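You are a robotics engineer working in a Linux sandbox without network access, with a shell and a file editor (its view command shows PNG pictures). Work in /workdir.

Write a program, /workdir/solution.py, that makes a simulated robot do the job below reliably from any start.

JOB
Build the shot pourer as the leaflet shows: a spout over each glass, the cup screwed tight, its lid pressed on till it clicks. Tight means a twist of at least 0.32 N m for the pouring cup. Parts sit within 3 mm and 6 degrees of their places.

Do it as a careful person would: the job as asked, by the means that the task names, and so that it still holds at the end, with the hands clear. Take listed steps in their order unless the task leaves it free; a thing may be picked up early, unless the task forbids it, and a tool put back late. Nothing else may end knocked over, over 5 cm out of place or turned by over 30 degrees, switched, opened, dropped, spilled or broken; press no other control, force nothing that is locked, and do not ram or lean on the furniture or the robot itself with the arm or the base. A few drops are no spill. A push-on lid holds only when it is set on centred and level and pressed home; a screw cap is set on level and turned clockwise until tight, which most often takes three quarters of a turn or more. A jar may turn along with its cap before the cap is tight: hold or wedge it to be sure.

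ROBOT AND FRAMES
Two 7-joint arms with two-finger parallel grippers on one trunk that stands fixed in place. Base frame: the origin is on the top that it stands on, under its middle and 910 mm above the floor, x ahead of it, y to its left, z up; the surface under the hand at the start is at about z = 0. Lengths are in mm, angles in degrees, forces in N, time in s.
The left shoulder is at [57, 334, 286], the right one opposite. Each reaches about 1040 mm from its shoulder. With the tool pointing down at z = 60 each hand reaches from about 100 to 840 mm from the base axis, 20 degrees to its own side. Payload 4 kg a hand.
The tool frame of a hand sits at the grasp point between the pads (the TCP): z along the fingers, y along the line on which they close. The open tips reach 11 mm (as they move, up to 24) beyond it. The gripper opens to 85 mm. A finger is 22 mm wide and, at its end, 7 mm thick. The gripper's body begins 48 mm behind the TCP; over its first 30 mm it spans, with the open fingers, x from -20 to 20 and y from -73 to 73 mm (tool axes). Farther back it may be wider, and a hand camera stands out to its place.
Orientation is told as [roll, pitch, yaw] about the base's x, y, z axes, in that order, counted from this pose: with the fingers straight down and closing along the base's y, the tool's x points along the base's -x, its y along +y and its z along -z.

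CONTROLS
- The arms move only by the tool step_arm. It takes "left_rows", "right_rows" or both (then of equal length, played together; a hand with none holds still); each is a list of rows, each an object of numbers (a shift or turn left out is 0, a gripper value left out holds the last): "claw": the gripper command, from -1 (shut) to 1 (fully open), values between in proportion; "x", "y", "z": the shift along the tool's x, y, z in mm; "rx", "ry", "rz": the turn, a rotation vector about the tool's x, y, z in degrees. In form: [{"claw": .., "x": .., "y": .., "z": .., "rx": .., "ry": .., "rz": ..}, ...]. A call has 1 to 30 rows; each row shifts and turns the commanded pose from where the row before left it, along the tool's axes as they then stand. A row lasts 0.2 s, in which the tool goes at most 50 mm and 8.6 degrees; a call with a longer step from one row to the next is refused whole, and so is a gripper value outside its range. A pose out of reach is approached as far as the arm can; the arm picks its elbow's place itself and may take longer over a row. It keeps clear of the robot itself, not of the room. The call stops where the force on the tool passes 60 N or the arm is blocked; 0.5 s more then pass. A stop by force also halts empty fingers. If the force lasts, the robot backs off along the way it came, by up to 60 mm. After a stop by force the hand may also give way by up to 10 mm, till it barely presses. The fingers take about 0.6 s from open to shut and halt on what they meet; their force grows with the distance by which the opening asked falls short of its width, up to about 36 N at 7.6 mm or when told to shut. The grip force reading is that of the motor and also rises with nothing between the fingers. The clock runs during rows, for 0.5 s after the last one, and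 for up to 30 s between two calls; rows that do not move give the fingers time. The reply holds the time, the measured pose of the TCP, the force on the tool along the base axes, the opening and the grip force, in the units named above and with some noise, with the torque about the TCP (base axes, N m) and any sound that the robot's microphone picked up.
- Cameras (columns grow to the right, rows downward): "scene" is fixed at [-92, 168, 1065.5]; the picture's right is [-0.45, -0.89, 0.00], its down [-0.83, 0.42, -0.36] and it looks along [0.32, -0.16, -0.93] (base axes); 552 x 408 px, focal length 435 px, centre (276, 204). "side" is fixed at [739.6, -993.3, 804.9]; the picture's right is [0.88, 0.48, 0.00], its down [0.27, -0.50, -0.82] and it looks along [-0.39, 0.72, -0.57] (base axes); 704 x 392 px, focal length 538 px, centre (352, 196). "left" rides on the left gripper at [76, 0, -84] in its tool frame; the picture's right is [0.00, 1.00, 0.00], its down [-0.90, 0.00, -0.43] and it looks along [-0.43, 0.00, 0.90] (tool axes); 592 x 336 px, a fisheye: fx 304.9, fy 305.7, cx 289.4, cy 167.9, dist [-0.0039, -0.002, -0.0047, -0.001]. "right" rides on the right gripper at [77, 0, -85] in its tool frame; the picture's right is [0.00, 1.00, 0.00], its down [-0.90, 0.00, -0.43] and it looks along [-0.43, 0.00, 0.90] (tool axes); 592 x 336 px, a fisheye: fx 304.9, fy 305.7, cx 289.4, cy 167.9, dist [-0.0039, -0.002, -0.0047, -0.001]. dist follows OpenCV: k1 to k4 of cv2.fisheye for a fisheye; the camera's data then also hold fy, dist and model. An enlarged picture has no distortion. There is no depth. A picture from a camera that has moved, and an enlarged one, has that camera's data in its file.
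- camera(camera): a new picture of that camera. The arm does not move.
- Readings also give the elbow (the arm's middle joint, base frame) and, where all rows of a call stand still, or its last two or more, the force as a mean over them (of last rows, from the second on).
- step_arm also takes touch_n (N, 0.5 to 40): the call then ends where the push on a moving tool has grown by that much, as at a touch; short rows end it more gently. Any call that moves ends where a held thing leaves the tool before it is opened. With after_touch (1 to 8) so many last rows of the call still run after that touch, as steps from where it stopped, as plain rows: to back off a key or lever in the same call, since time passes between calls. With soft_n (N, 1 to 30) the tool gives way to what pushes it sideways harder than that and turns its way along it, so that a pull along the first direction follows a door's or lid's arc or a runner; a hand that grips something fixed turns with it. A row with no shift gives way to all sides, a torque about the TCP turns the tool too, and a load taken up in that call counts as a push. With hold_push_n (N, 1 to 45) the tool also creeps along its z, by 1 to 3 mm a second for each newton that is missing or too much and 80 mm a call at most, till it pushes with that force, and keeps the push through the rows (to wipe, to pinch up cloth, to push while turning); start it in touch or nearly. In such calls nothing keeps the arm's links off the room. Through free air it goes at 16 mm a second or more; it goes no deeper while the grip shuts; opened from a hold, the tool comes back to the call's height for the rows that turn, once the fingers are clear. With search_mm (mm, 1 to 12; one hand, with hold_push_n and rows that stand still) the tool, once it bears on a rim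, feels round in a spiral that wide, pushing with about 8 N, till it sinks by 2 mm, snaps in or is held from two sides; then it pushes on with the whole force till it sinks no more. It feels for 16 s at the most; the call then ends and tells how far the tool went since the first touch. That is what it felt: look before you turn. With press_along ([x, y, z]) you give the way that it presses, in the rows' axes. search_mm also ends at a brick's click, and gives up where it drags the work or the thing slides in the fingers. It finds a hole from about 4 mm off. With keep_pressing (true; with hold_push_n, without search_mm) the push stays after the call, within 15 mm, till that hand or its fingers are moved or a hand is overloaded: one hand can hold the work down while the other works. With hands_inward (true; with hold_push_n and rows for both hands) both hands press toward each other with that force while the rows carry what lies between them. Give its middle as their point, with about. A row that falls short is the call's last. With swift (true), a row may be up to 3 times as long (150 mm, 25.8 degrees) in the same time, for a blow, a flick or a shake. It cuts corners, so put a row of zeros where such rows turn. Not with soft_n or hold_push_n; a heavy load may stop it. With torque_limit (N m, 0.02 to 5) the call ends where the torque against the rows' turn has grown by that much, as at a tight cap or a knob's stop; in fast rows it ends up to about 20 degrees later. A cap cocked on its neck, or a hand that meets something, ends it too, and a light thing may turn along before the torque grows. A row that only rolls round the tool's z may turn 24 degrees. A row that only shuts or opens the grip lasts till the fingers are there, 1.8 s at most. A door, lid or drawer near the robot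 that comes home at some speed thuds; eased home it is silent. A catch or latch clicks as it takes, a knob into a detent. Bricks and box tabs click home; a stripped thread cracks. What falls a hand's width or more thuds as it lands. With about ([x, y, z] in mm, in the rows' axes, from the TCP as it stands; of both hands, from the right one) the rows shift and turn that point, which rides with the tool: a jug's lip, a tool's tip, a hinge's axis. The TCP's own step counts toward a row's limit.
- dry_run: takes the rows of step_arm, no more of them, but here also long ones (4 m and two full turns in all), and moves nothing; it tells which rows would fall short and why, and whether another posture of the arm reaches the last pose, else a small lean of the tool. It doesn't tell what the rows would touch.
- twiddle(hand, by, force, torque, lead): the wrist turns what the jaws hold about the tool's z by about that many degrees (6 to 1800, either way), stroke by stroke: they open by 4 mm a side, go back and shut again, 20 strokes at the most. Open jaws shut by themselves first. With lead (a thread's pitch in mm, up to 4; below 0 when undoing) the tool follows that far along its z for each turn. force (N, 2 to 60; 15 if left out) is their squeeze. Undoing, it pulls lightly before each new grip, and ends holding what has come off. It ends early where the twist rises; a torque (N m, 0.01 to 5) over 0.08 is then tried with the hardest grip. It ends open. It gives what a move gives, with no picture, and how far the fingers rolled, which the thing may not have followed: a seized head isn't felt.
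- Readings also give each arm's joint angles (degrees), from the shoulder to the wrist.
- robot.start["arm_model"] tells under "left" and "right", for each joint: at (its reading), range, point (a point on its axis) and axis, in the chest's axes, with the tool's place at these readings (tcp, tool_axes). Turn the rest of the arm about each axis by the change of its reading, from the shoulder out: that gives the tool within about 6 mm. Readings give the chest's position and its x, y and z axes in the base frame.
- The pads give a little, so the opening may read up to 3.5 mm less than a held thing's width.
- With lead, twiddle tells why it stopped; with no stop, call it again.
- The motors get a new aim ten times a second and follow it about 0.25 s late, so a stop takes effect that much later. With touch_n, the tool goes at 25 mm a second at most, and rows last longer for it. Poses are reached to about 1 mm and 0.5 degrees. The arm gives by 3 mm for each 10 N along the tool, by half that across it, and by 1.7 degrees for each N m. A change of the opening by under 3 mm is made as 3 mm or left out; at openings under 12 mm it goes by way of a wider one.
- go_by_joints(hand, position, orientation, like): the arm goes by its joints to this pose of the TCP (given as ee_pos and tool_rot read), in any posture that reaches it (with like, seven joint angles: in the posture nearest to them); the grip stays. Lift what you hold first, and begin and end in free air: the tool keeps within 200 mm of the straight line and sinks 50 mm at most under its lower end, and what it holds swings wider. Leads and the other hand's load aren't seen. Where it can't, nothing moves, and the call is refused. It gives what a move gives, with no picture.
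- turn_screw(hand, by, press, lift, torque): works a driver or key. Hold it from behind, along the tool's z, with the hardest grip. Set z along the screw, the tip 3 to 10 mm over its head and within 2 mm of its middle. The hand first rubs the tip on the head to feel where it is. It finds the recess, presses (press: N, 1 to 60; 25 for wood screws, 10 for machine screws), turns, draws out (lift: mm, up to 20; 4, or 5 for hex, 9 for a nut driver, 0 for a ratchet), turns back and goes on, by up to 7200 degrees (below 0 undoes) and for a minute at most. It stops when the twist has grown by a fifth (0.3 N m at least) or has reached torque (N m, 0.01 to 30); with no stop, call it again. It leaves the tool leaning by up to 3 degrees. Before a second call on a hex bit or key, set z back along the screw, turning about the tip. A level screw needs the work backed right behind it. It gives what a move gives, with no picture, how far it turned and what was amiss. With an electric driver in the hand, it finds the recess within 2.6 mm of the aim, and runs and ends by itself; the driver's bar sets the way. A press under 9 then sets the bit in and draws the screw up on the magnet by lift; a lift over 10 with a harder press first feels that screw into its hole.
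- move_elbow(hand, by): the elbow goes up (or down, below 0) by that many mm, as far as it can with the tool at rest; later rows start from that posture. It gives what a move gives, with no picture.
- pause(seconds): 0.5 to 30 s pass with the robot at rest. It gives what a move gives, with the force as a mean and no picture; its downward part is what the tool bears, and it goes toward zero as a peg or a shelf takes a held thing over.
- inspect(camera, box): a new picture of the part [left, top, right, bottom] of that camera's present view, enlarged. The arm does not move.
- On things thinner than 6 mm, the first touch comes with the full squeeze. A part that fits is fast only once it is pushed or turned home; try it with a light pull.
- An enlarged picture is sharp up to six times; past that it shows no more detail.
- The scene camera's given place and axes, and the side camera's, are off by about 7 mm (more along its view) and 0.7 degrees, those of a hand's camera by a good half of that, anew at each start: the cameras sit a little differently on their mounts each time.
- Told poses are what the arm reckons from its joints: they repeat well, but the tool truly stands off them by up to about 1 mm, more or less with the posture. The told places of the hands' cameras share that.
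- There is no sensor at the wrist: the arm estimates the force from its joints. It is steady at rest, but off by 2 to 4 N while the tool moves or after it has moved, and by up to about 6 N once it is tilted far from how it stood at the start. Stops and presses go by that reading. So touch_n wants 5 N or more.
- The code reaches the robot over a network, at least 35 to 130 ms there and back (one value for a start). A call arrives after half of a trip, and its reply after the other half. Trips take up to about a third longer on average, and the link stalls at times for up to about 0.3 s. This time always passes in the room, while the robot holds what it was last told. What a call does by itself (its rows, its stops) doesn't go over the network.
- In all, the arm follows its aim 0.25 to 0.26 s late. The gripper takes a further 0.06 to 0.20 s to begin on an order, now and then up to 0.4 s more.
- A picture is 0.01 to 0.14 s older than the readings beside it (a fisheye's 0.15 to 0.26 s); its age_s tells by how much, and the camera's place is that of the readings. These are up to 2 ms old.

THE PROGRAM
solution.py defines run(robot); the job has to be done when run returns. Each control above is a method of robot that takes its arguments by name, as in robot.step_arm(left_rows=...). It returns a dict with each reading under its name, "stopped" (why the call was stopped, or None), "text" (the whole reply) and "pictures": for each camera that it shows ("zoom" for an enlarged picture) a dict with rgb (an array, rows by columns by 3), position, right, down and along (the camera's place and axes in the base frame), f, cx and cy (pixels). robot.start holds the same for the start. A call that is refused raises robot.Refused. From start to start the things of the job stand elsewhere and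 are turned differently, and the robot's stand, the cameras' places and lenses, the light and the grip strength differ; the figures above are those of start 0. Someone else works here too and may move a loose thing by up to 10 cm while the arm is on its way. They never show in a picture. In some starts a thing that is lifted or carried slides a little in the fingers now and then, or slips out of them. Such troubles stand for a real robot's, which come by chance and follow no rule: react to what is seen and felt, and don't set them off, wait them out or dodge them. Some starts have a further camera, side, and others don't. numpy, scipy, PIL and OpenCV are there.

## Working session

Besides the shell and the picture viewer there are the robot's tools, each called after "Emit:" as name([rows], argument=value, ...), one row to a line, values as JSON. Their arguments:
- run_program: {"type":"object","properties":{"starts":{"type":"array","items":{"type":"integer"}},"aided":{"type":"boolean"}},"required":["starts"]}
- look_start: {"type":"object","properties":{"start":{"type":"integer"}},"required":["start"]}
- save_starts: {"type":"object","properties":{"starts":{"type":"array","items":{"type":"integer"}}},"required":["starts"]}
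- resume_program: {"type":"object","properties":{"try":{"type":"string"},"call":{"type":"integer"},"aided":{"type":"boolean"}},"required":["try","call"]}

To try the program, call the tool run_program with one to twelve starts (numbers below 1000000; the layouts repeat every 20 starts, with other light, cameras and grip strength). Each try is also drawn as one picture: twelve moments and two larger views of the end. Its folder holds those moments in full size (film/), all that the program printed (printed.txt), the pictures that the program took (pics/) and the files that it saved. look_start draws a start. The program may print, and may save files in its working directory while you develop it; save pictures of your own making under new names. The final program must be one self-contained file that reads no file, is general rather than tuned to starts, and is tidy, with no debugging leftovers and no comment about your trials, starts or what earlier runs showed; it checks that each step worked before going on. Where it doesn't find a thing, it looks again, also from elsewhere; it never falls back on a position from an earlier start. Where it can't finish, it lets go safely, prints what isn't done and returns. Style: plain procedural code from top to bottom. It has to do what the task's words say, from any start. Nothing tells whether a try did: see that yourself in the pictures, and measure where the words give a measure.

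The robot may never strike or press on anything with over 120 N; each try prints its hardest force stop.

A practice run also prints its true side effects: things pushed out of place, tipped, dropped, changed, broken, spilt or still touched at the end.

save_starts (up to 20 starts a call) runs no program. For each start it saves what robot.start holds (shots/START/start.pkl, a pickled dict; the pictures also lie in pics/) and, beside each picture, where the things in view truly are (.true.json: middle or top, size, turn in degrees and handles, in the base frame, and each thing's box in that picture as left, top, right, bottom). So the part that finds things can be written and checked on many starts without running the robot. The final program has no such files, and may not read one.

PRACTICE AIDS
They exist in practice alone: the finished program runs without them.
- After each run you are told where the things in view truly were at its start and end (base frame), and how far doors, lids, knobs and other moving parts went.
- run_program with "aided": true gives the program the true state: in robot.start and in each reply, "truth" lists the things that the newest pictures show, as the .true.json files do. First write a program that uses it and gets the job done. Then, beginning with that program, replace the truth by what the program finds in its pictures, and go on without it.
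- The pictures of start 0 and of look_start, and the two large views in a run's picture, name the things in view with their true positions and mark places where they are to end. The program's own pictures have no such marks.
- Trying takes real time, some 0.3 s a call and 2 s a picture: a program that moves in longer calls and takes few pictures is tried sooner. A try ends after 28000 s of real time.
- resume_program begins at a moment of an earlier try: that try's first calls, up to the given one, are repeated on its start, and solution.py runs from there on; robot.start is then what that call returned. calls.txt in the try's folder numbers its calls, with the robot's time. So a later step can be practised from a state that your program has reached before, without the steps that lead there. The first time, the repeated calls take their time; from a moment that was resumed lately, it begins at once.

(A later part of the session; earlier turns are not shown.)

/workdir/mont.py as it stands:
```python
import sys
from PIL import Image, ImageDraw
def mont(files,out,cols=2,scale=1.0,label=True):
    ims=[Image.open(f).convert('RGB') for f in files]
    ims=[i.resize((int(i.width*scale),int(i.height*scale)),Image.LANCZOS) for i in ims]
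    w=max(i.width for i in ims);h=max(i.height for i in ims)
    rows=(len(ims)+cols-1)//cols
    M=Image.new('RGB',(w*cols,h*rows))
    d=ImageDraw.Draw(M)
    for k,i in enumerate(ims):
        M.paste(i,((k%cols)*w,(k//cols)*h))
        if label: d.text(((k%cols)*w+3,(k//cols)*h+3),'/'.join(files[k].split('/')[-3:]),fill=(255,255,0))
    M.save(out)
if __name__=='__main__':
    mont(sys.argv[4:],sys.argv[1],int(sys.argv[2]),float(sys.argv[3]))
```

View /workdir/v/a.png

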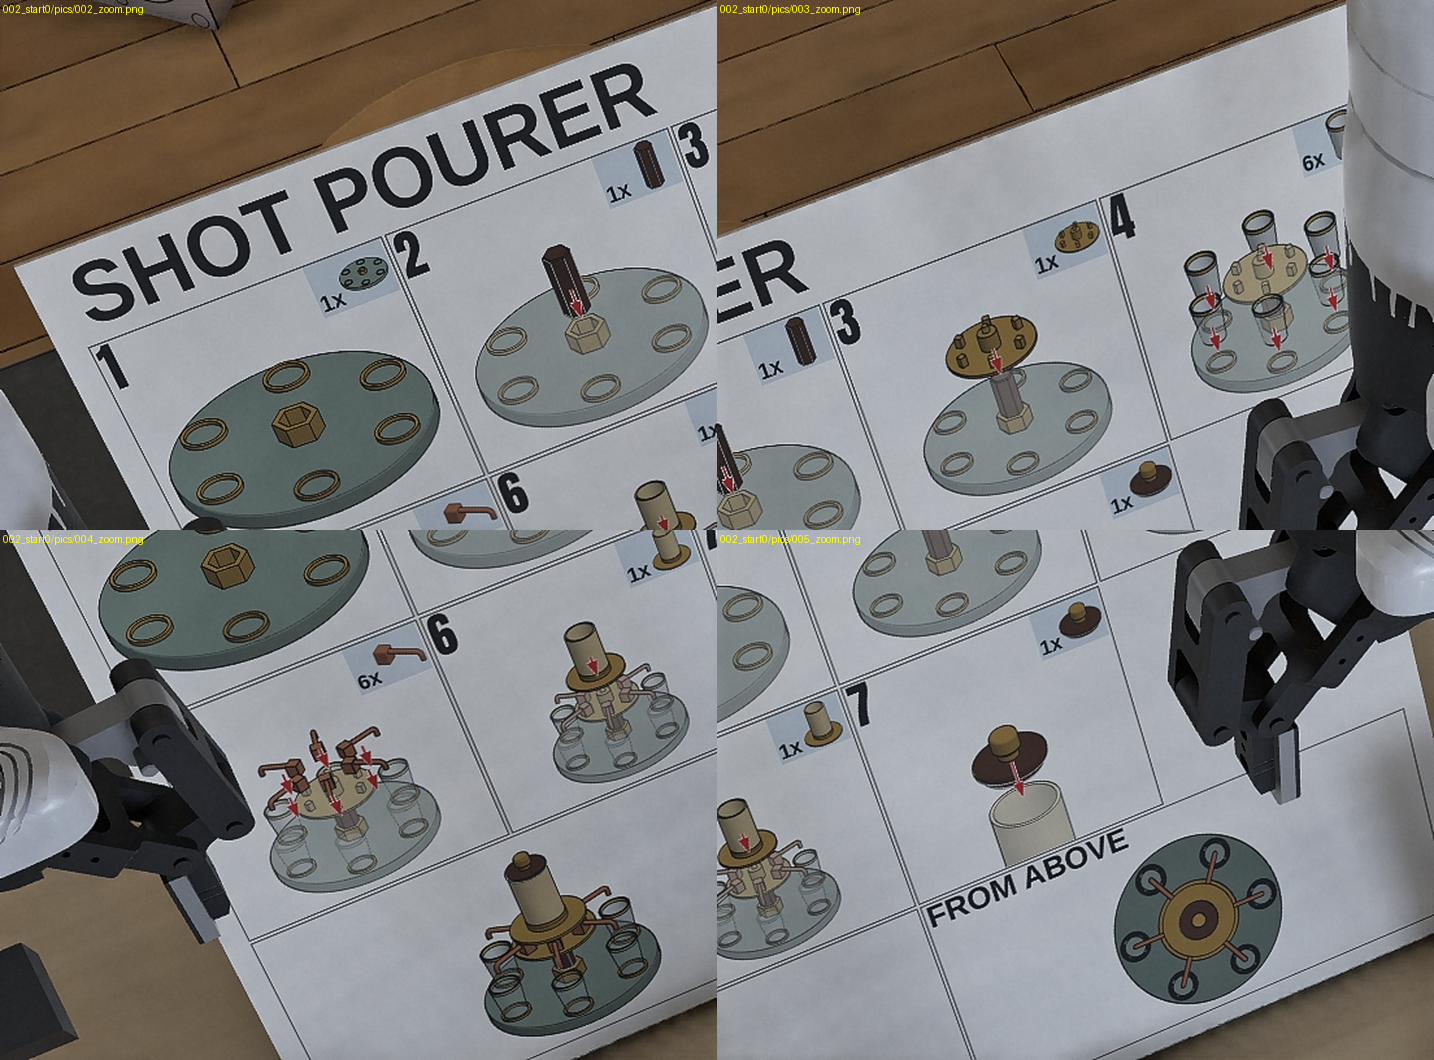

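View /workdir/v/b.png

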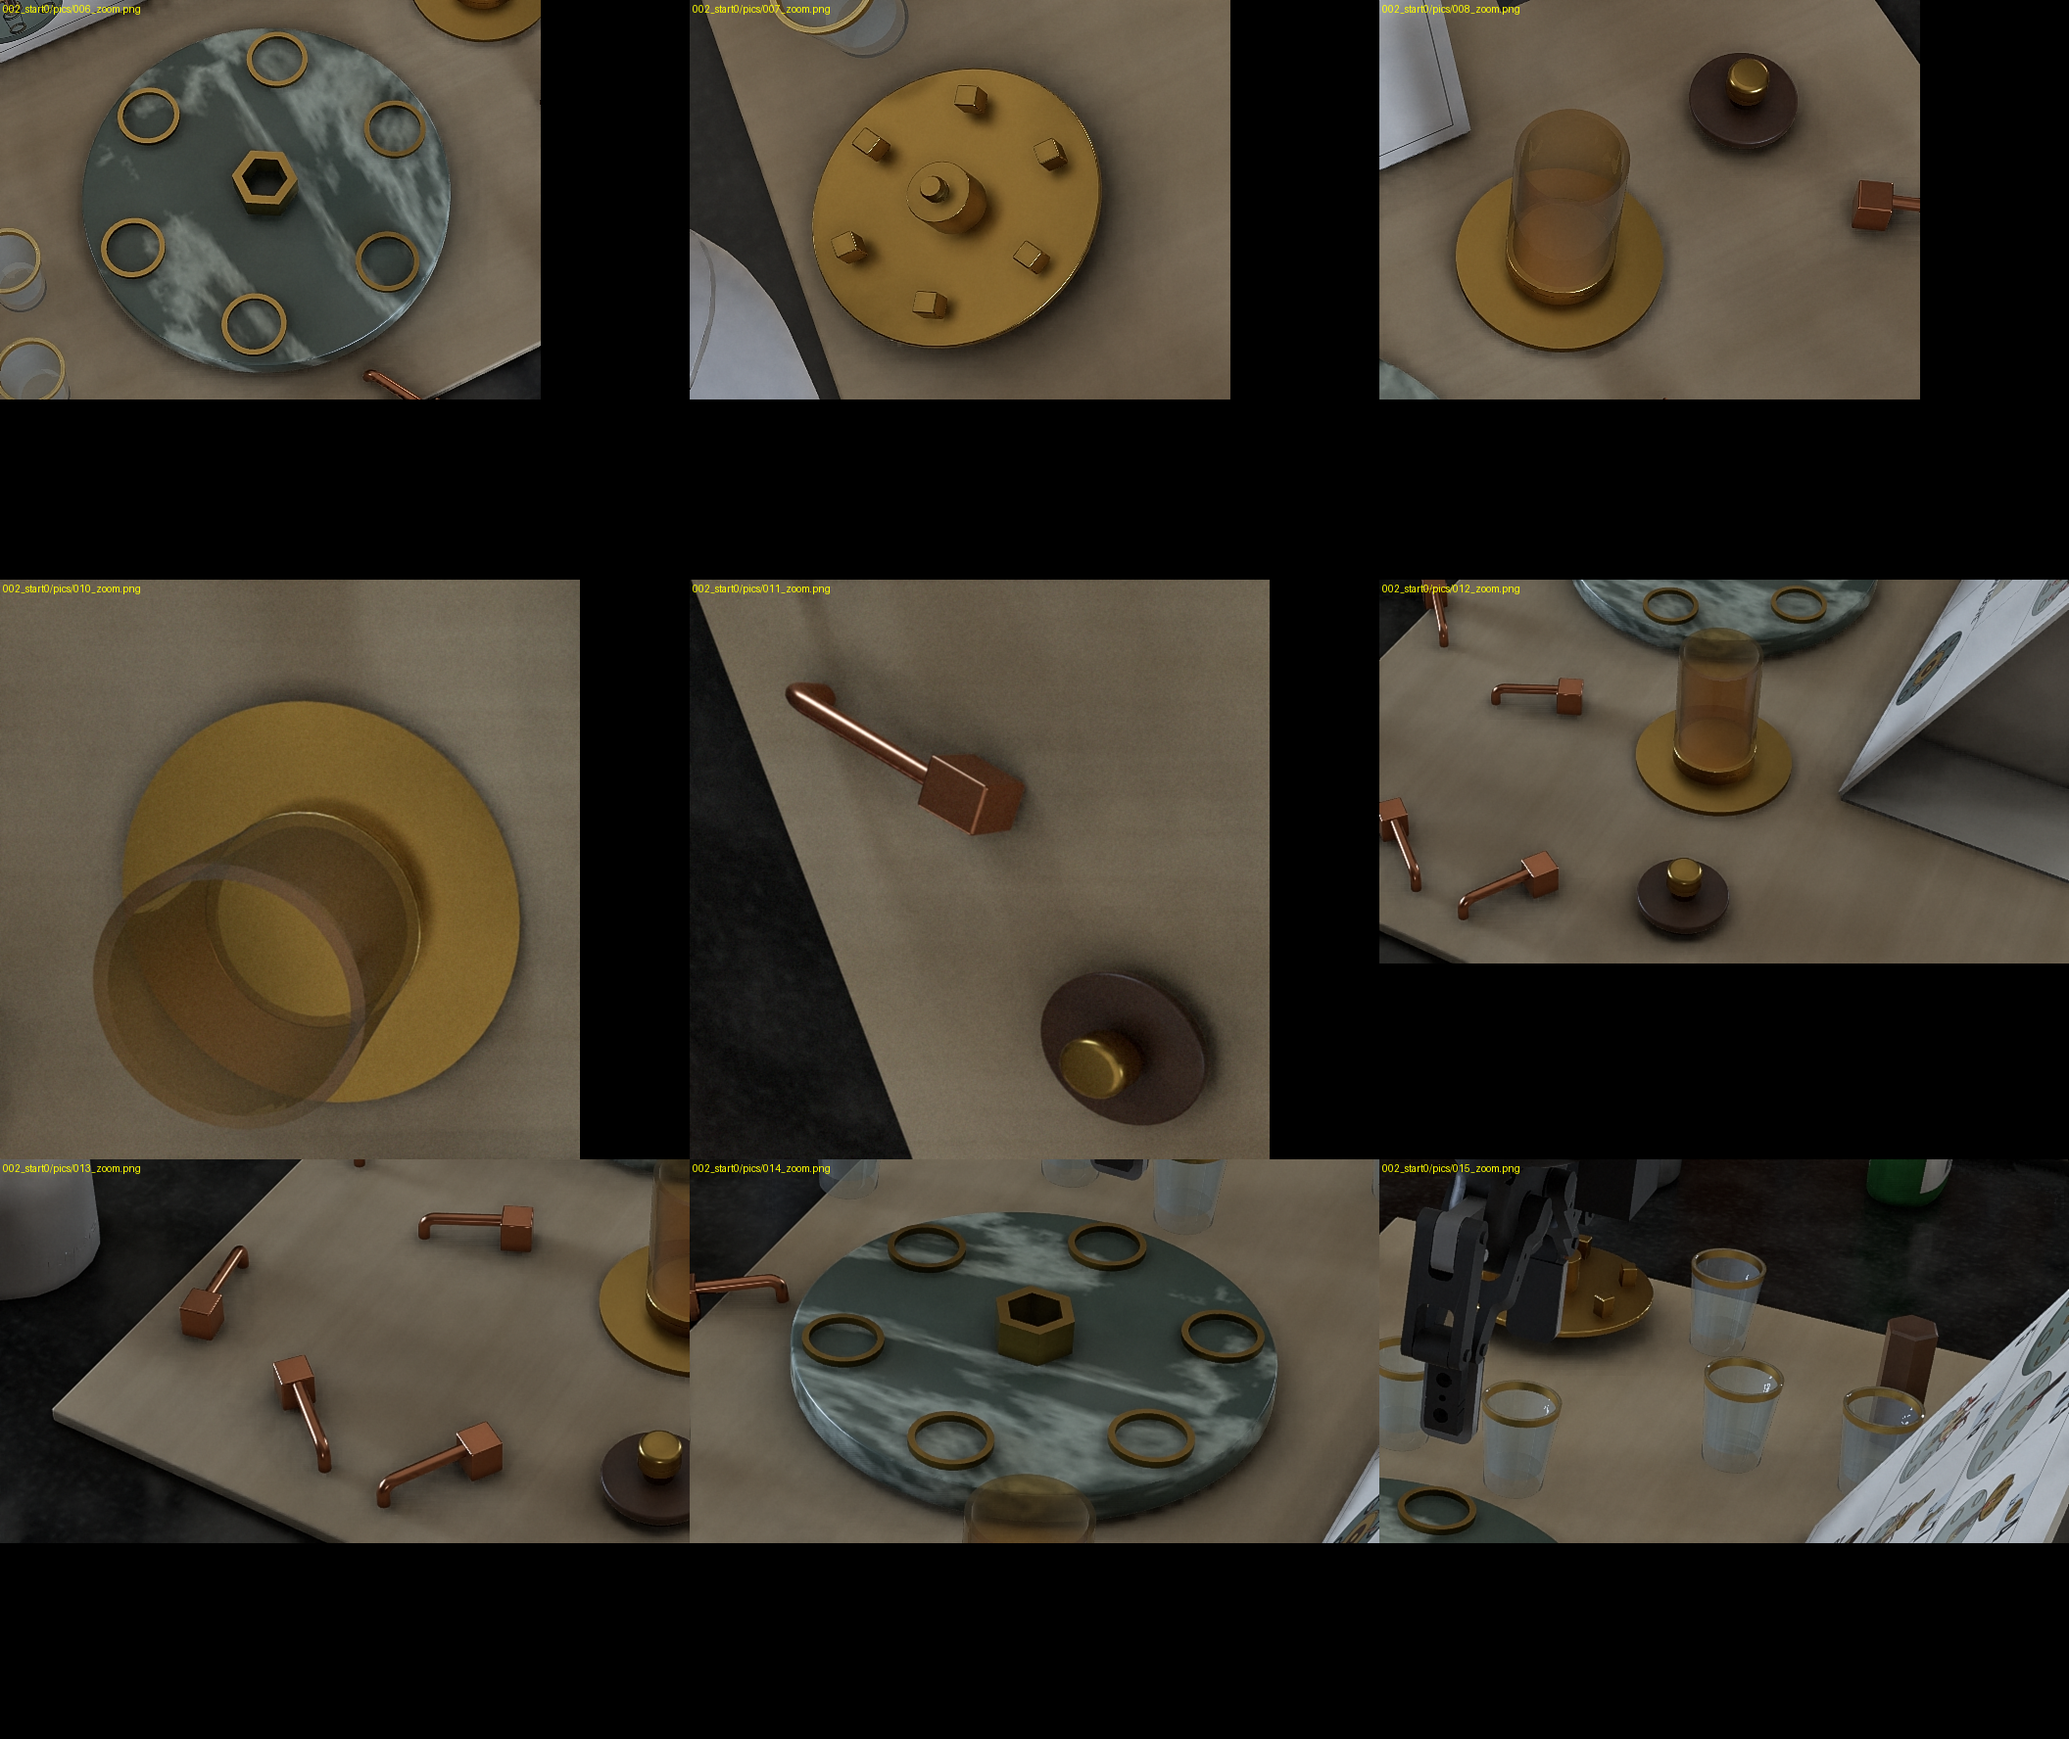

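```bash
cd /workdir; python3 mont.py v/a.png 3 1.1 $(for i in 0 1 2 3 4 5 6 7 8; do echo shots/$i/pics/000_scene.png; done); python3 mont.py v/b.png 3 1.1 $(for i in 9 10 11 12 13 14 15 16 17 18 19; do echo shots/$i/pics/000_scene.png; done); python3 - <<'EOF'
import json,pickle,glob
import numpy as np
for s in range(20):
    st=pickle.load(open(f'shots/{s}/start.pkl','rb'))
    T={}
    for f in glob.glob(f'shots/{s}/pics/*.true.json'):
        for t in json.load(open(f))['things']:
            T[(t['name'],tuple(t['centre']))]=t
    print('---',s,st['left_ee_pos'],st['right_ee_pos'],st['chest position'],[(c,p['rgb'].shape[:2],np.round(p['position']).tolist(),p['f']) for c,p in st['pictures'].items() if c in('scene','side')])
    by={}
    for (n,c),t in T.items(): by.setdefault(n,[]).append(t)
    for n,l in sorted(by.items()):
        print('  ',n,l[0]['size'],' '.join(f"({t['centre'][0]:.0f},{t['centre'][1]:.0f},{t['centre'][2]:.0f}|{t['yaw']:.0f}"+(f" T{t['tilt']}" if t['tilt'] else '')+")" for t in l))
EOF
```

```text
--- 0 [472.8, 267.9, 264.3] [444.1, -119.7, 274.7] [-0.0, 0.1, 285.8] [('scene', (408, 552), [-92.0, 168.0, 1066.0], 434.9), ('side', (392, 704), [740.0, -993.0, 805.0], 538.5)]
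   brass hub [120.0, 120.0, 51.0] (304,395,35|-90)
   copper spout [66.0, 18.0, 20.0] (169,0,15|31 T9) (290,-376,19|-40) (179,-156,19|-51) (194,-317,19|101) (294,-205,19|-157) (368,-375,19|-123)
   marble base [250.0, 250.0, 40.0] (339,20,29|-90)
   pouring cup [108.0, 108.0, 96.0] (430,-196,57|82)
   shot glass [44.0, 43.0, 55.0] (172,137,37|107) (279,211,37|107) (407,406,37|-109) (533,287,37|-101) (355,196,37|-79) (455,282,37|-156)
   walnut column [26.0, 30.0, 75.0] (530,349,47|139)
--- 1 [470.2, 272.5, 295.6] [437.6, -141.8, 282.1] [-0.1, 0.2, 285.7] [('scene', (408, 552), [36.0, -129.0, 1121.0], 375.0), ('side', (392, 704), [1255.0, 270.0, 1010.0], 538.5)]
   brass hub [120.0, 120.0, 51.0] (304,445,35|-90)
   copper spout [66.0, 18.0, 20.0] (175,-258,15|-3 T9) (157,-67,16|131 T11) (150,24,7|-85 T90) (209,-152,19|-47) (288,-139,19|149) (295,-329,19|-116)
   marble base [250.0, 250.0, 40.0] (339,70,29|-90)
   pouring cup [108.0, 108.0, 96.0] (519,-223,57|-84)
   shot glass [44.0, 43.0, 55.0] (178,260,37|28) (269,244,37|-8) (332,236,37|2) (334,329,37|-90) (416,398,37|170) (499,333,37|-147)
   walnut column [26.0, 30.0, 75.0] (485,247,47|-113)
--- 2 [409.7, 208.0, 328.7] [368.4, -76.6, 327.8] [-0.1, 0.1, 285.8] [('scene', (408, 552), [-18.0, 87.0, 1118.0], 490.3), ('side', (392, 704), [-576.0, 845.0, 834.0], 538.5)]
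   brass hub [120.0, 120.0, 51.0] (298,413,35|83)
   copper spout [66.0, 18.0, 20.0] (135,58,15|163 T9) (161,-184,15|63 T9) (276,-281,19|122) (204,-282,19|56) (510,-294,19|-2) (342,-261,19|85)
   marble base [250.0, 250.0, 40.0] (339,20,29|-90)
   pouring cup [108.0, 108.0, 96.0] (450,-205,57|-90)
   shot glass [44.0, 43.0, 55.0] (198,235,37|32) (99,155,28|-39) (315,212,37|-13) (453,346,37|167) (374,301,37|-1) (493,412,37|-81)
   walnut column [26.0, 30.0, 75.0] (512,305,47|77)
--- 3 [486.0, 242.9, 259.8] [480.7, -254.5, 342.3] [-0.2, 0.0, 285.9] [('scene', (408, 552), [69.0, -10.0, 1159.0], 321.1), ('side', (392, 704), [-500.0, 1006.0, 1372.0], 538.5)]
   brass hub [120.0, 120.0, 51.0] (304,345,35|-90)
   copper spout [66.0, 18.0, 20.0] (107,-169,10|-107) (241,-227,19|1) (172,-335,13|-20 T85) (280,-443,19|-85) (403,-453,19|-41) (526,-385,19|-51)
   marble base [250.0, 250.0, 40.0] (340,-30,29|-90)
   pouring cup [108.0, 108.0, 96.0] (450,-255,57|-90)
   shot glass [44.0, 43.0, 55.0] (171,-51,37|-116) (97,191,19|104 T84) (422,222,37|139) (405,311,37|-86) (438,150,37|-90) (526,290,37|-140)
   walnut column [26.0, 30.0, 75.0] (400,387,47|75)
--- 4 [469.9, 273.1, 330.6] [440.8, -130.9, 279.3] [-0.1, -0.2, 285.8] [('scene', (408, 552), [-32.0, 135.0, 1149.0], 528.2), ('side', (392, 704), [-314.0, 703.0, 757.0], 538.5)]
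   brass hub [120.0, 120.0, 51.0] (339,383,35|-83)
   copper spout [66.0, 18.0, 20.0] (172,-241,16|-128 T11) (235,-174,19|84) (173,106,19|67) (130,-136,7|129 T90) (430,-367,19|2) (322,-151,19|-172)
   marble base [250.0, 250.0, 40.0] (339,70,29|-90)
   pouring cup [108.0, 108.0, 96.0] (450,-155,57|-90)
   shot glass [44.0, 43.0, 55.0] (276,253,37|-94) (183,336,37|-117) (334,253,37|-90) (407,518,37|-5) (414,253,37|-90) (480,390,37|-141)
   walnut column [26.0, 30.0, 75.0] (475,318,47|154)
--- 5 [454.6, 298.1, 307.4] [365.0, -94.4, 350.8] [0.1, -0.0, 285.9] [('scene', (408, 552), [90.0, 94.0, 1146.0], 437.4), ('side', (392, 704), [-656.0, -1019.0, 1210.0], 538.5)]
   brass hub [120.0, 120.0, 51.0] (304,395,35|-90)
   copper spout [66.0, 18.0, 20.0] (177,-207,19|76) (260,-166,19|-176) (155,-344,16|-142 T11) (177,-26,19|65) (312,-247,19|162) (456,-163,19|35)
   marble base [250.0, 250.0, 40.0] (339,20,29|-90)
   pouring cup [108.0, 108.0, 96.0] (535,-313,57|-95)
   shot glass [44.0, 43.0, 55.0] (179,284,37|-67) (96,22,28|-174) (370,216,37|-78) (452,210,37|159) (499,327,37|-53) (397,294,37|77)
   walnut column [26.0, 30.0, 75.0] (440,457,47|-70)
--- 6 [471.9, 269.5, 294.6] [367.5, -80.0, 339.6] [0.0, 0.1, 285.9] [('scene', (408, 552), [-130.0, 100.0, 1145.0], 560.5), ('side', (392, 704), [714.0, -659.0, 725.0], 392.2)]
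   brass hub [120.0, 120.0, 51.0] (334,489,30|-105 T16)
   copper spout [66.0, 18.0, 20.0] (173,-216,19|63) (147,-301,15|-125 T14) (253,-354,19|27) (162,-103,15|61 T9) (335,-189,19|119) (556,-253,19|-48)
   marble base [250.0, 250.0, 40.0] (339,20,29|-90)
   pouring cup [108.0, 108.0, 96.0] (430,-201,57|-177)
   shot glass [44.0, 43.0, 55.0] (76,79,28|127) (257,320,37|-86) (342,208,37|-5) (454,223,37|-106) (466,294,37|141) (453,423,37|148)
   walnut column [26.0, 30.0, 75.0] (311,262,47|-88)
--- 7 [433.7, 152.1, 355.2] [472.5, -269.0, 301.1] [-0.1, -0.1, 285.9] [('scene', (408, 552), [-51.0, 138.0, 1099.0], 487.3), ('side', (392, 704), [-67.0, -916.0, 1128.0], 538.5)]
   brass hub [120.0, 120.0, 51.0] (341,351,35|3)
   copper spout [66.0, 18.0, 20.0] (145,-30,7|70 T90) (200,-389,19|101) (258,-422,19|64) (145,-281,7|99 T90) (347,-232,19|-176) (332,-460,16|-99 T11)
   marble base [250.0, 250.0, 40.0] (331,-42,29|87)
   pouring cup [108.0, 108.0, 96.0] (450,-255,57|-90)
   shot glass [44.0, 43.0, 55.0] (230,268,37|137) (97,200,19|-89 T84) (427,150,37|-112) (334,229,37|-90) (520,289,37|176) (467,386,37|67)
   walnut column [26.0, 30.0, 75.0] (346,140,47|87)
--- 8 [454.9, 296.3, 259.8] [433.2, -153.9, 277.1] [0.1, -0.1, 285.8] [('scene', (408, 552), [147.0, 7.0, 1167.0], 423.7), ('side', (392, 704), [-258.0, 941.0, 1089.0], 538.5)]
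   brass hub [120.0, 120.0, 51.0] (335,517,35|143)
   copper spout [66.0, 18.0, 20.0] (260,-160,19|154) (163,-191,16|135 T11) (232,-292,19|82) (241,-229,19|167) (343,-256,19|109) (369,-367,16|-55 T11)
   marble base [250.0, 250.0, 40.0] (315,65,29|-5)
   pouring cup [108.0, 108.0, 96.0] (450,-155,57|-90)
   shot glass [44.0, 43.0, 55.0] (231,386,37|21) (183,240,37|-179) (315,329,37|64) (493,412,37|136) (414,253,37|-90) (413,341,37|-27)
   walnut column [26.0, 30.0, 75.0] (496,348,47|-10)
--- 9 [372.7, 269.2, 354.0] [367.2, -81.3, 332.9] [-0.1, 0.2, 285.7] [('scene', (408, 552), [-78.0, -4.0, 1096.0], 459.1), ('side', (392, 704), [768.0, 551.0, 814.0], 369.5)]
   brass hub [120.0, 120.0, 51.0] (304,445,35|-90)
   copper spout [66.0, 18.0, 20.0] (221,-138,19|19) (231,-328,19|-179) (237,-246,19|159) (152,-195,15|-10 T9) (377,-209,19|139) (397,-126,19|-114)
   marble base [250.0, 250.0, 40.0] (339,70,29|-90)
   pouring cup [108.0, 108.0, 96.0] (502,-237,57|2)
   shot glass [44.0, 43.0, 55.0] (168,206,37|-17) (201,413,37|-179) (356,246,37|100) (334,329,37|-90) (507,470,37|165) (531,331,37|-43)
   walnut column [26.0, 30.0, 75.0] (460,340,47|-104)
--- 10 [538.5, 71.8, 302.2] [539.3, -397.8, 263.2] [0.0, 0.1, 285.8] [('scene', (408, 552), [35.0, 171.0, 1115.0], 466.1), ('side', (392, 704), [182.0, -1220.0, 847.0], 538.5)]
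   brass hub [120.0, 120.0, 51.0] (304,335,35|-67)
   copper spout [66.0, 18.0, 20.0] (256,-494,19|-96) (172,-286,15|30 T9) (169,-424,16|148 T11) (307,-276,19|10) (492,-85,19|88) (319,-500,19|-44)
   marble base [250.0, 250.0, 40.0] (340,-80,29|-90)
   pouring cup [108.0, 108.0, 96.0] (450,-305,57|-90)
   shot glass [44.0, 43.0, 55.0] (206,81,37|-91) (246,140,37|85) (334,103,37|-90) (363,194,37|75) (442,108,37|-42) (513,221,37|62)
   walnut column [26.0, 30.0, 75.0] (429,220,47|151)
--- 11 [415.4, 196.3, 352.1] [419.8, -186.9, 327.3] [-0.0, -0.2, 285.8] [('scene', (408, 552), [-128.0, 19.0, 1125.0], 560.5), ('side', (392, 704), [-296.0, -698.0, 726.0], 503.4)]
   brass hub [120.0, 120.0, 51.0] (304,345,35|-90)
   copper spout [66.0, 18.0, 20.0] (162,-276,16|180 T11) (177,-386,19|-48) (288,-320,19|89) (158,-30,16|142 T11) (484,-356,19|180) (375,-371,19|119)
   marble base [250.0, 250.0, 40.0] (339,-30,29|-90)
   pouring cup [108.0, 108.0, 96.0] (449,-255,57|-90)
   shot glass [44.0, 43.0, 55.0] (254,198,37|176) (101,139,19|148 T84) (352,156,37|-18) (473,160,37|164) (433,297,37|151) (414,372,37|43)
   walnut column [26.0, 30.0, 75.0] (497,237,47|-77)
--- 12 [435.9, 145.9, 270.9] [475.9, -261.9, 313.9] [0.1, -0.1, 285.9] [('scene', (408, 552), [109.0, -73.0, 1204.0], 446.2), ('side', (392, 704), [-339.0, -729.0, 1183.0], 538.5)]
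   brass hub [120.0, 120.0, 51.0] (345,416,35|-156)
   copper spout [66.0, 18.0, 20.0] (238,-411,19|147) (196,-322,19|-27) (171,-144,16|119 T11) (192,-248,19|106) (340,-445,19|-174) (358,-366,19|-78)
   marble base [250.0, 250.0, 40.0] (340,-30,29|-90)
   pouring cup [108.0, 108.0, 96.0] (450,-255,57|-90)
   shot glass [44.0, 43.0, 55.0] (208,258,37|87) (190,195,37|-166) (334,153,37|-90) (334,229,37|-90) (414,153,37|-90) (476,223,37|-134)
   walnut column [26.0, 30.0, 75.0] (472,366,47|170)
--- 13 [469.4, 273.9, 266.3] [372.5, -53.2, 333.4] [-0.0, 0.1, 285.8] [('scene', (408, 552), [-14.0, 135.0, 1199.0], 553.9), ('side', (392, 704), [2.0, -865.0, 469.0], 538.5)]
   brass hub [120.0, 120.0, 51.0] (371,541,30|-89 T16)
   copper spout [66.0, 18.0, 20.0] (145,61,16|163 T10) (162,-282,16|171 T11) (182,-114,19|97) (285,-272,19|-119) (444,-259,19|-10) (491,-360,16|-107 T11)
   marble base [250.0, 250.0, 40.0] (339,70,29|-90)
   pouring cup [108.0, 108.0, 96.0] (450,-155,57|-90)
   shot glass [44.0, 43.0, 55.0] (208,401,37|-93) (257,288,37|82) (425,240,37|-105) (308,400,37|-46) (382,395,37|-171) (528,382,37|-46)
   walnut column [26.0, 30.0, 75.0] (456,438,47|171)
--- 14 [449.2, 96.0, 305.2] [455.3, -296.3, 327.3] [0.1, 0.1, 285.8] [('scene', (408, 552), [-273.0, 19.0, 1382.0], 560.5), ('side', (392, 704), [917.0, 461.0, 1186.0], 538.5)]
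   brass hub [120.0, 120.0, 51.0] (389,351,35|6)
   copper spout [66.0, 18.0, 20.0] (168,-202,16|-143 T11) (202,-458,19|-123) (148,-328,15|130 T14) (292,-327,19|-60) (441,-449,19|-146) (347,-384,19|-90)
   marble base [250.0, 250.0, 40.0] (356,-73,29|98)
   pouring cup [108.0, 108.0, 96.0] (450,-305,57|-90)
   shot glass [44.0, 43.0, 55.0] (270,225,37|117) (98,100,19|84 T84) (342,144,37|8) (510,263,37|130) (452,127,37|-163) (541,173,37|69)
   walnut column [26.0, 30.0, 75.0] (405,250,47|-120)
--- 15 [435.5, 147.0, 347.1] [452.3, -302.2, 299.8] [-0.0, 0.0, 285.8] [('scene', (408, 552), [64.0, -158.0, 1137.0], 414.3), ('side', (392, 704), [757.0, 469.0, 922.0], 431.2)]
   brass hub [120.0, 120.0, 51.0] (298,409,35|-173)
   copper spout [66.0, 18.0, 20.0] (262,-324,19|-104) (286,-235,19|103) (135,-72,7|-117 T90) (265,-426,19|-104) (382,119,19|177) (359,-365,19|-19)
   marble base [250.0, 250.0, 40.0] (340,-30,29|-90)
   pouring cup [108.0, 108.0, 96.0] (450,-255,57|-90)
   shot glass [44.0, 43.0, 55.0] (201,170,37|42) (99,100,19|-80 T84) (370,241,37|135) (506,225,37|-1) (522,323,37|-161) (449,376,37|-71)
   walnut column [26.0, 30.0, 75.0] (299,246,47|-83)
--- 16 [514.7, 357.4, 292.7] [447.5, -105.1, 263.3] [-0.0, -0.1, 286.0] [('scene', (408, 552), [-116.0, -55.0, 1129.0], 493.2), ('side', (392, 704), [-330.0, 667.0, 823.0], 538.5)]
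   brass hub [120.0, 120.0, 51.0] (354,534,31|-77 T19)
   copper spout [66.0, 18.0, 20.0] (142,-36,10|84) (146,62,15|-135 T13) (146,-264,16|-172 T10) (188,-178,19|-60) (542,-227,19|57) (416,-358,16|-75 T11)
   marble base [250.0, 250.0, 40.0] (339,70,29|-90)
   pouring cup [108.0, 108.0, 96.0] (450,-155,57|-90)
   shot glass [44.0, 43.0, 55.0] (241,301,37|-113) (101,164,28|-12) (319,313,37|-38) (364,397,37|-97) (414,253,37|-90) (548,330,37|16)
   walnut column [26.0, 30.0, 75.0] (465,373,47|26)
--- 17 [421.9, 182.4, 324.0] [441.5, -128.7, 288.2] [0.2, -0.0, 285.7] [('scene', (408, 552), [37.0, 6.0, 1164.0], 475.3), ('side', (392, 704), [-507.0, 1524.0, 791.0], 538.5)]
   brass hub [120.0, 120.0, 51.0] (370,489,30|-24 T16)
   copper spout [66.0, 18.0, 20.0] (154,-83,10|89) (201,-376,19|-118) (147,44,7|-88 T90) (163,-177,15|-62 T9) (338,-211,19|-32) (333,-420,16|-128 T11)
   marble base [250.0, 250.0, 40.0] (339,20,29|-90)
   pouring cup [108.0, 108.0, 96.0] (449,-205,57|-90)
   shot glass [44.0, 43.0, 55.0] (37,137,28|-2) (228,336,37|-165) (335,203,37|-90) (420,312,37|138) (344,355,37|4) (477,242,37|173)
   walnut column [26.0, 30.0, 75.0] (533,362,47|-135)
--- 18 [455.1, 297.3, 324.3] [435.4, -146.4, 293.4] [0.1, -0.0, 285.8] [('scene', (408, 552), [-4.0, -89.0, 1104.0], 363.1), ('side', (392, 704), [909.0, -240.0, 801.0], 471.6)]
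   brass hub [120.0, 120.0, 51.0] (324,445,35|-179)
   copper spout [66.0, 18.0, 20.0] (205,-324,19|-128) (262,-213,19|-81) (145,108,16|163 T10) (151,-241,16|156 T11) (332,-215,19|-59) (467,-301,19|-98)
   marble base [250.0, 250.0, 40.0] (339,70,29|-90)
   pouring cup [108.0, 108.0, 96.0] (450,-155,57|-90)
   shot glass [44.0, 43.0, 55.0] (230,238,37|158) (106,182,28|-18) (491,418,37|95) (332,290,37|174) (437,251,37|166) (439,350,37|-128)
   walnut column [26.0, 30.0, 75.0] (539,313,47|-161)
--- 19 [393.0, 239.4, 356.1] [435.1, -149.6, 315.2] [-0.0, -0.1, 285.9] [('scene', (408, 552), [338.0, 65.0, 1182.0], 409.7), ('side', (392, 704), [-299.0, 582.0, 879.0], 474.2)]
   brass hub [120.0, 120.0, 51.0] (324,504,35|41)
   copper spout [66.0, 18.0, 20.0] (142,-233,15|-172 T10) (152,-86,15|-118 T19) (236,-114,19|-122) (269,-317,19|102) (314,-207,19|144) (380,-376,16|-106 T11)
   marble base [250.0, 250.0, 40.0] (339,70,29|-90)
   pouring cup [108.0, 108.0, 96.0] (450,-155,57|-90)
   shot glass [44.0, 43.0, 55.0] (170,44,37|158) (47,163,28|-41) (513,381,37|-143) (320,371,37|17) (318,237,37|-85) (483,314,37|92)
   walnut column [26.0, 30.0, 75.0] (486,231,47|65)
```

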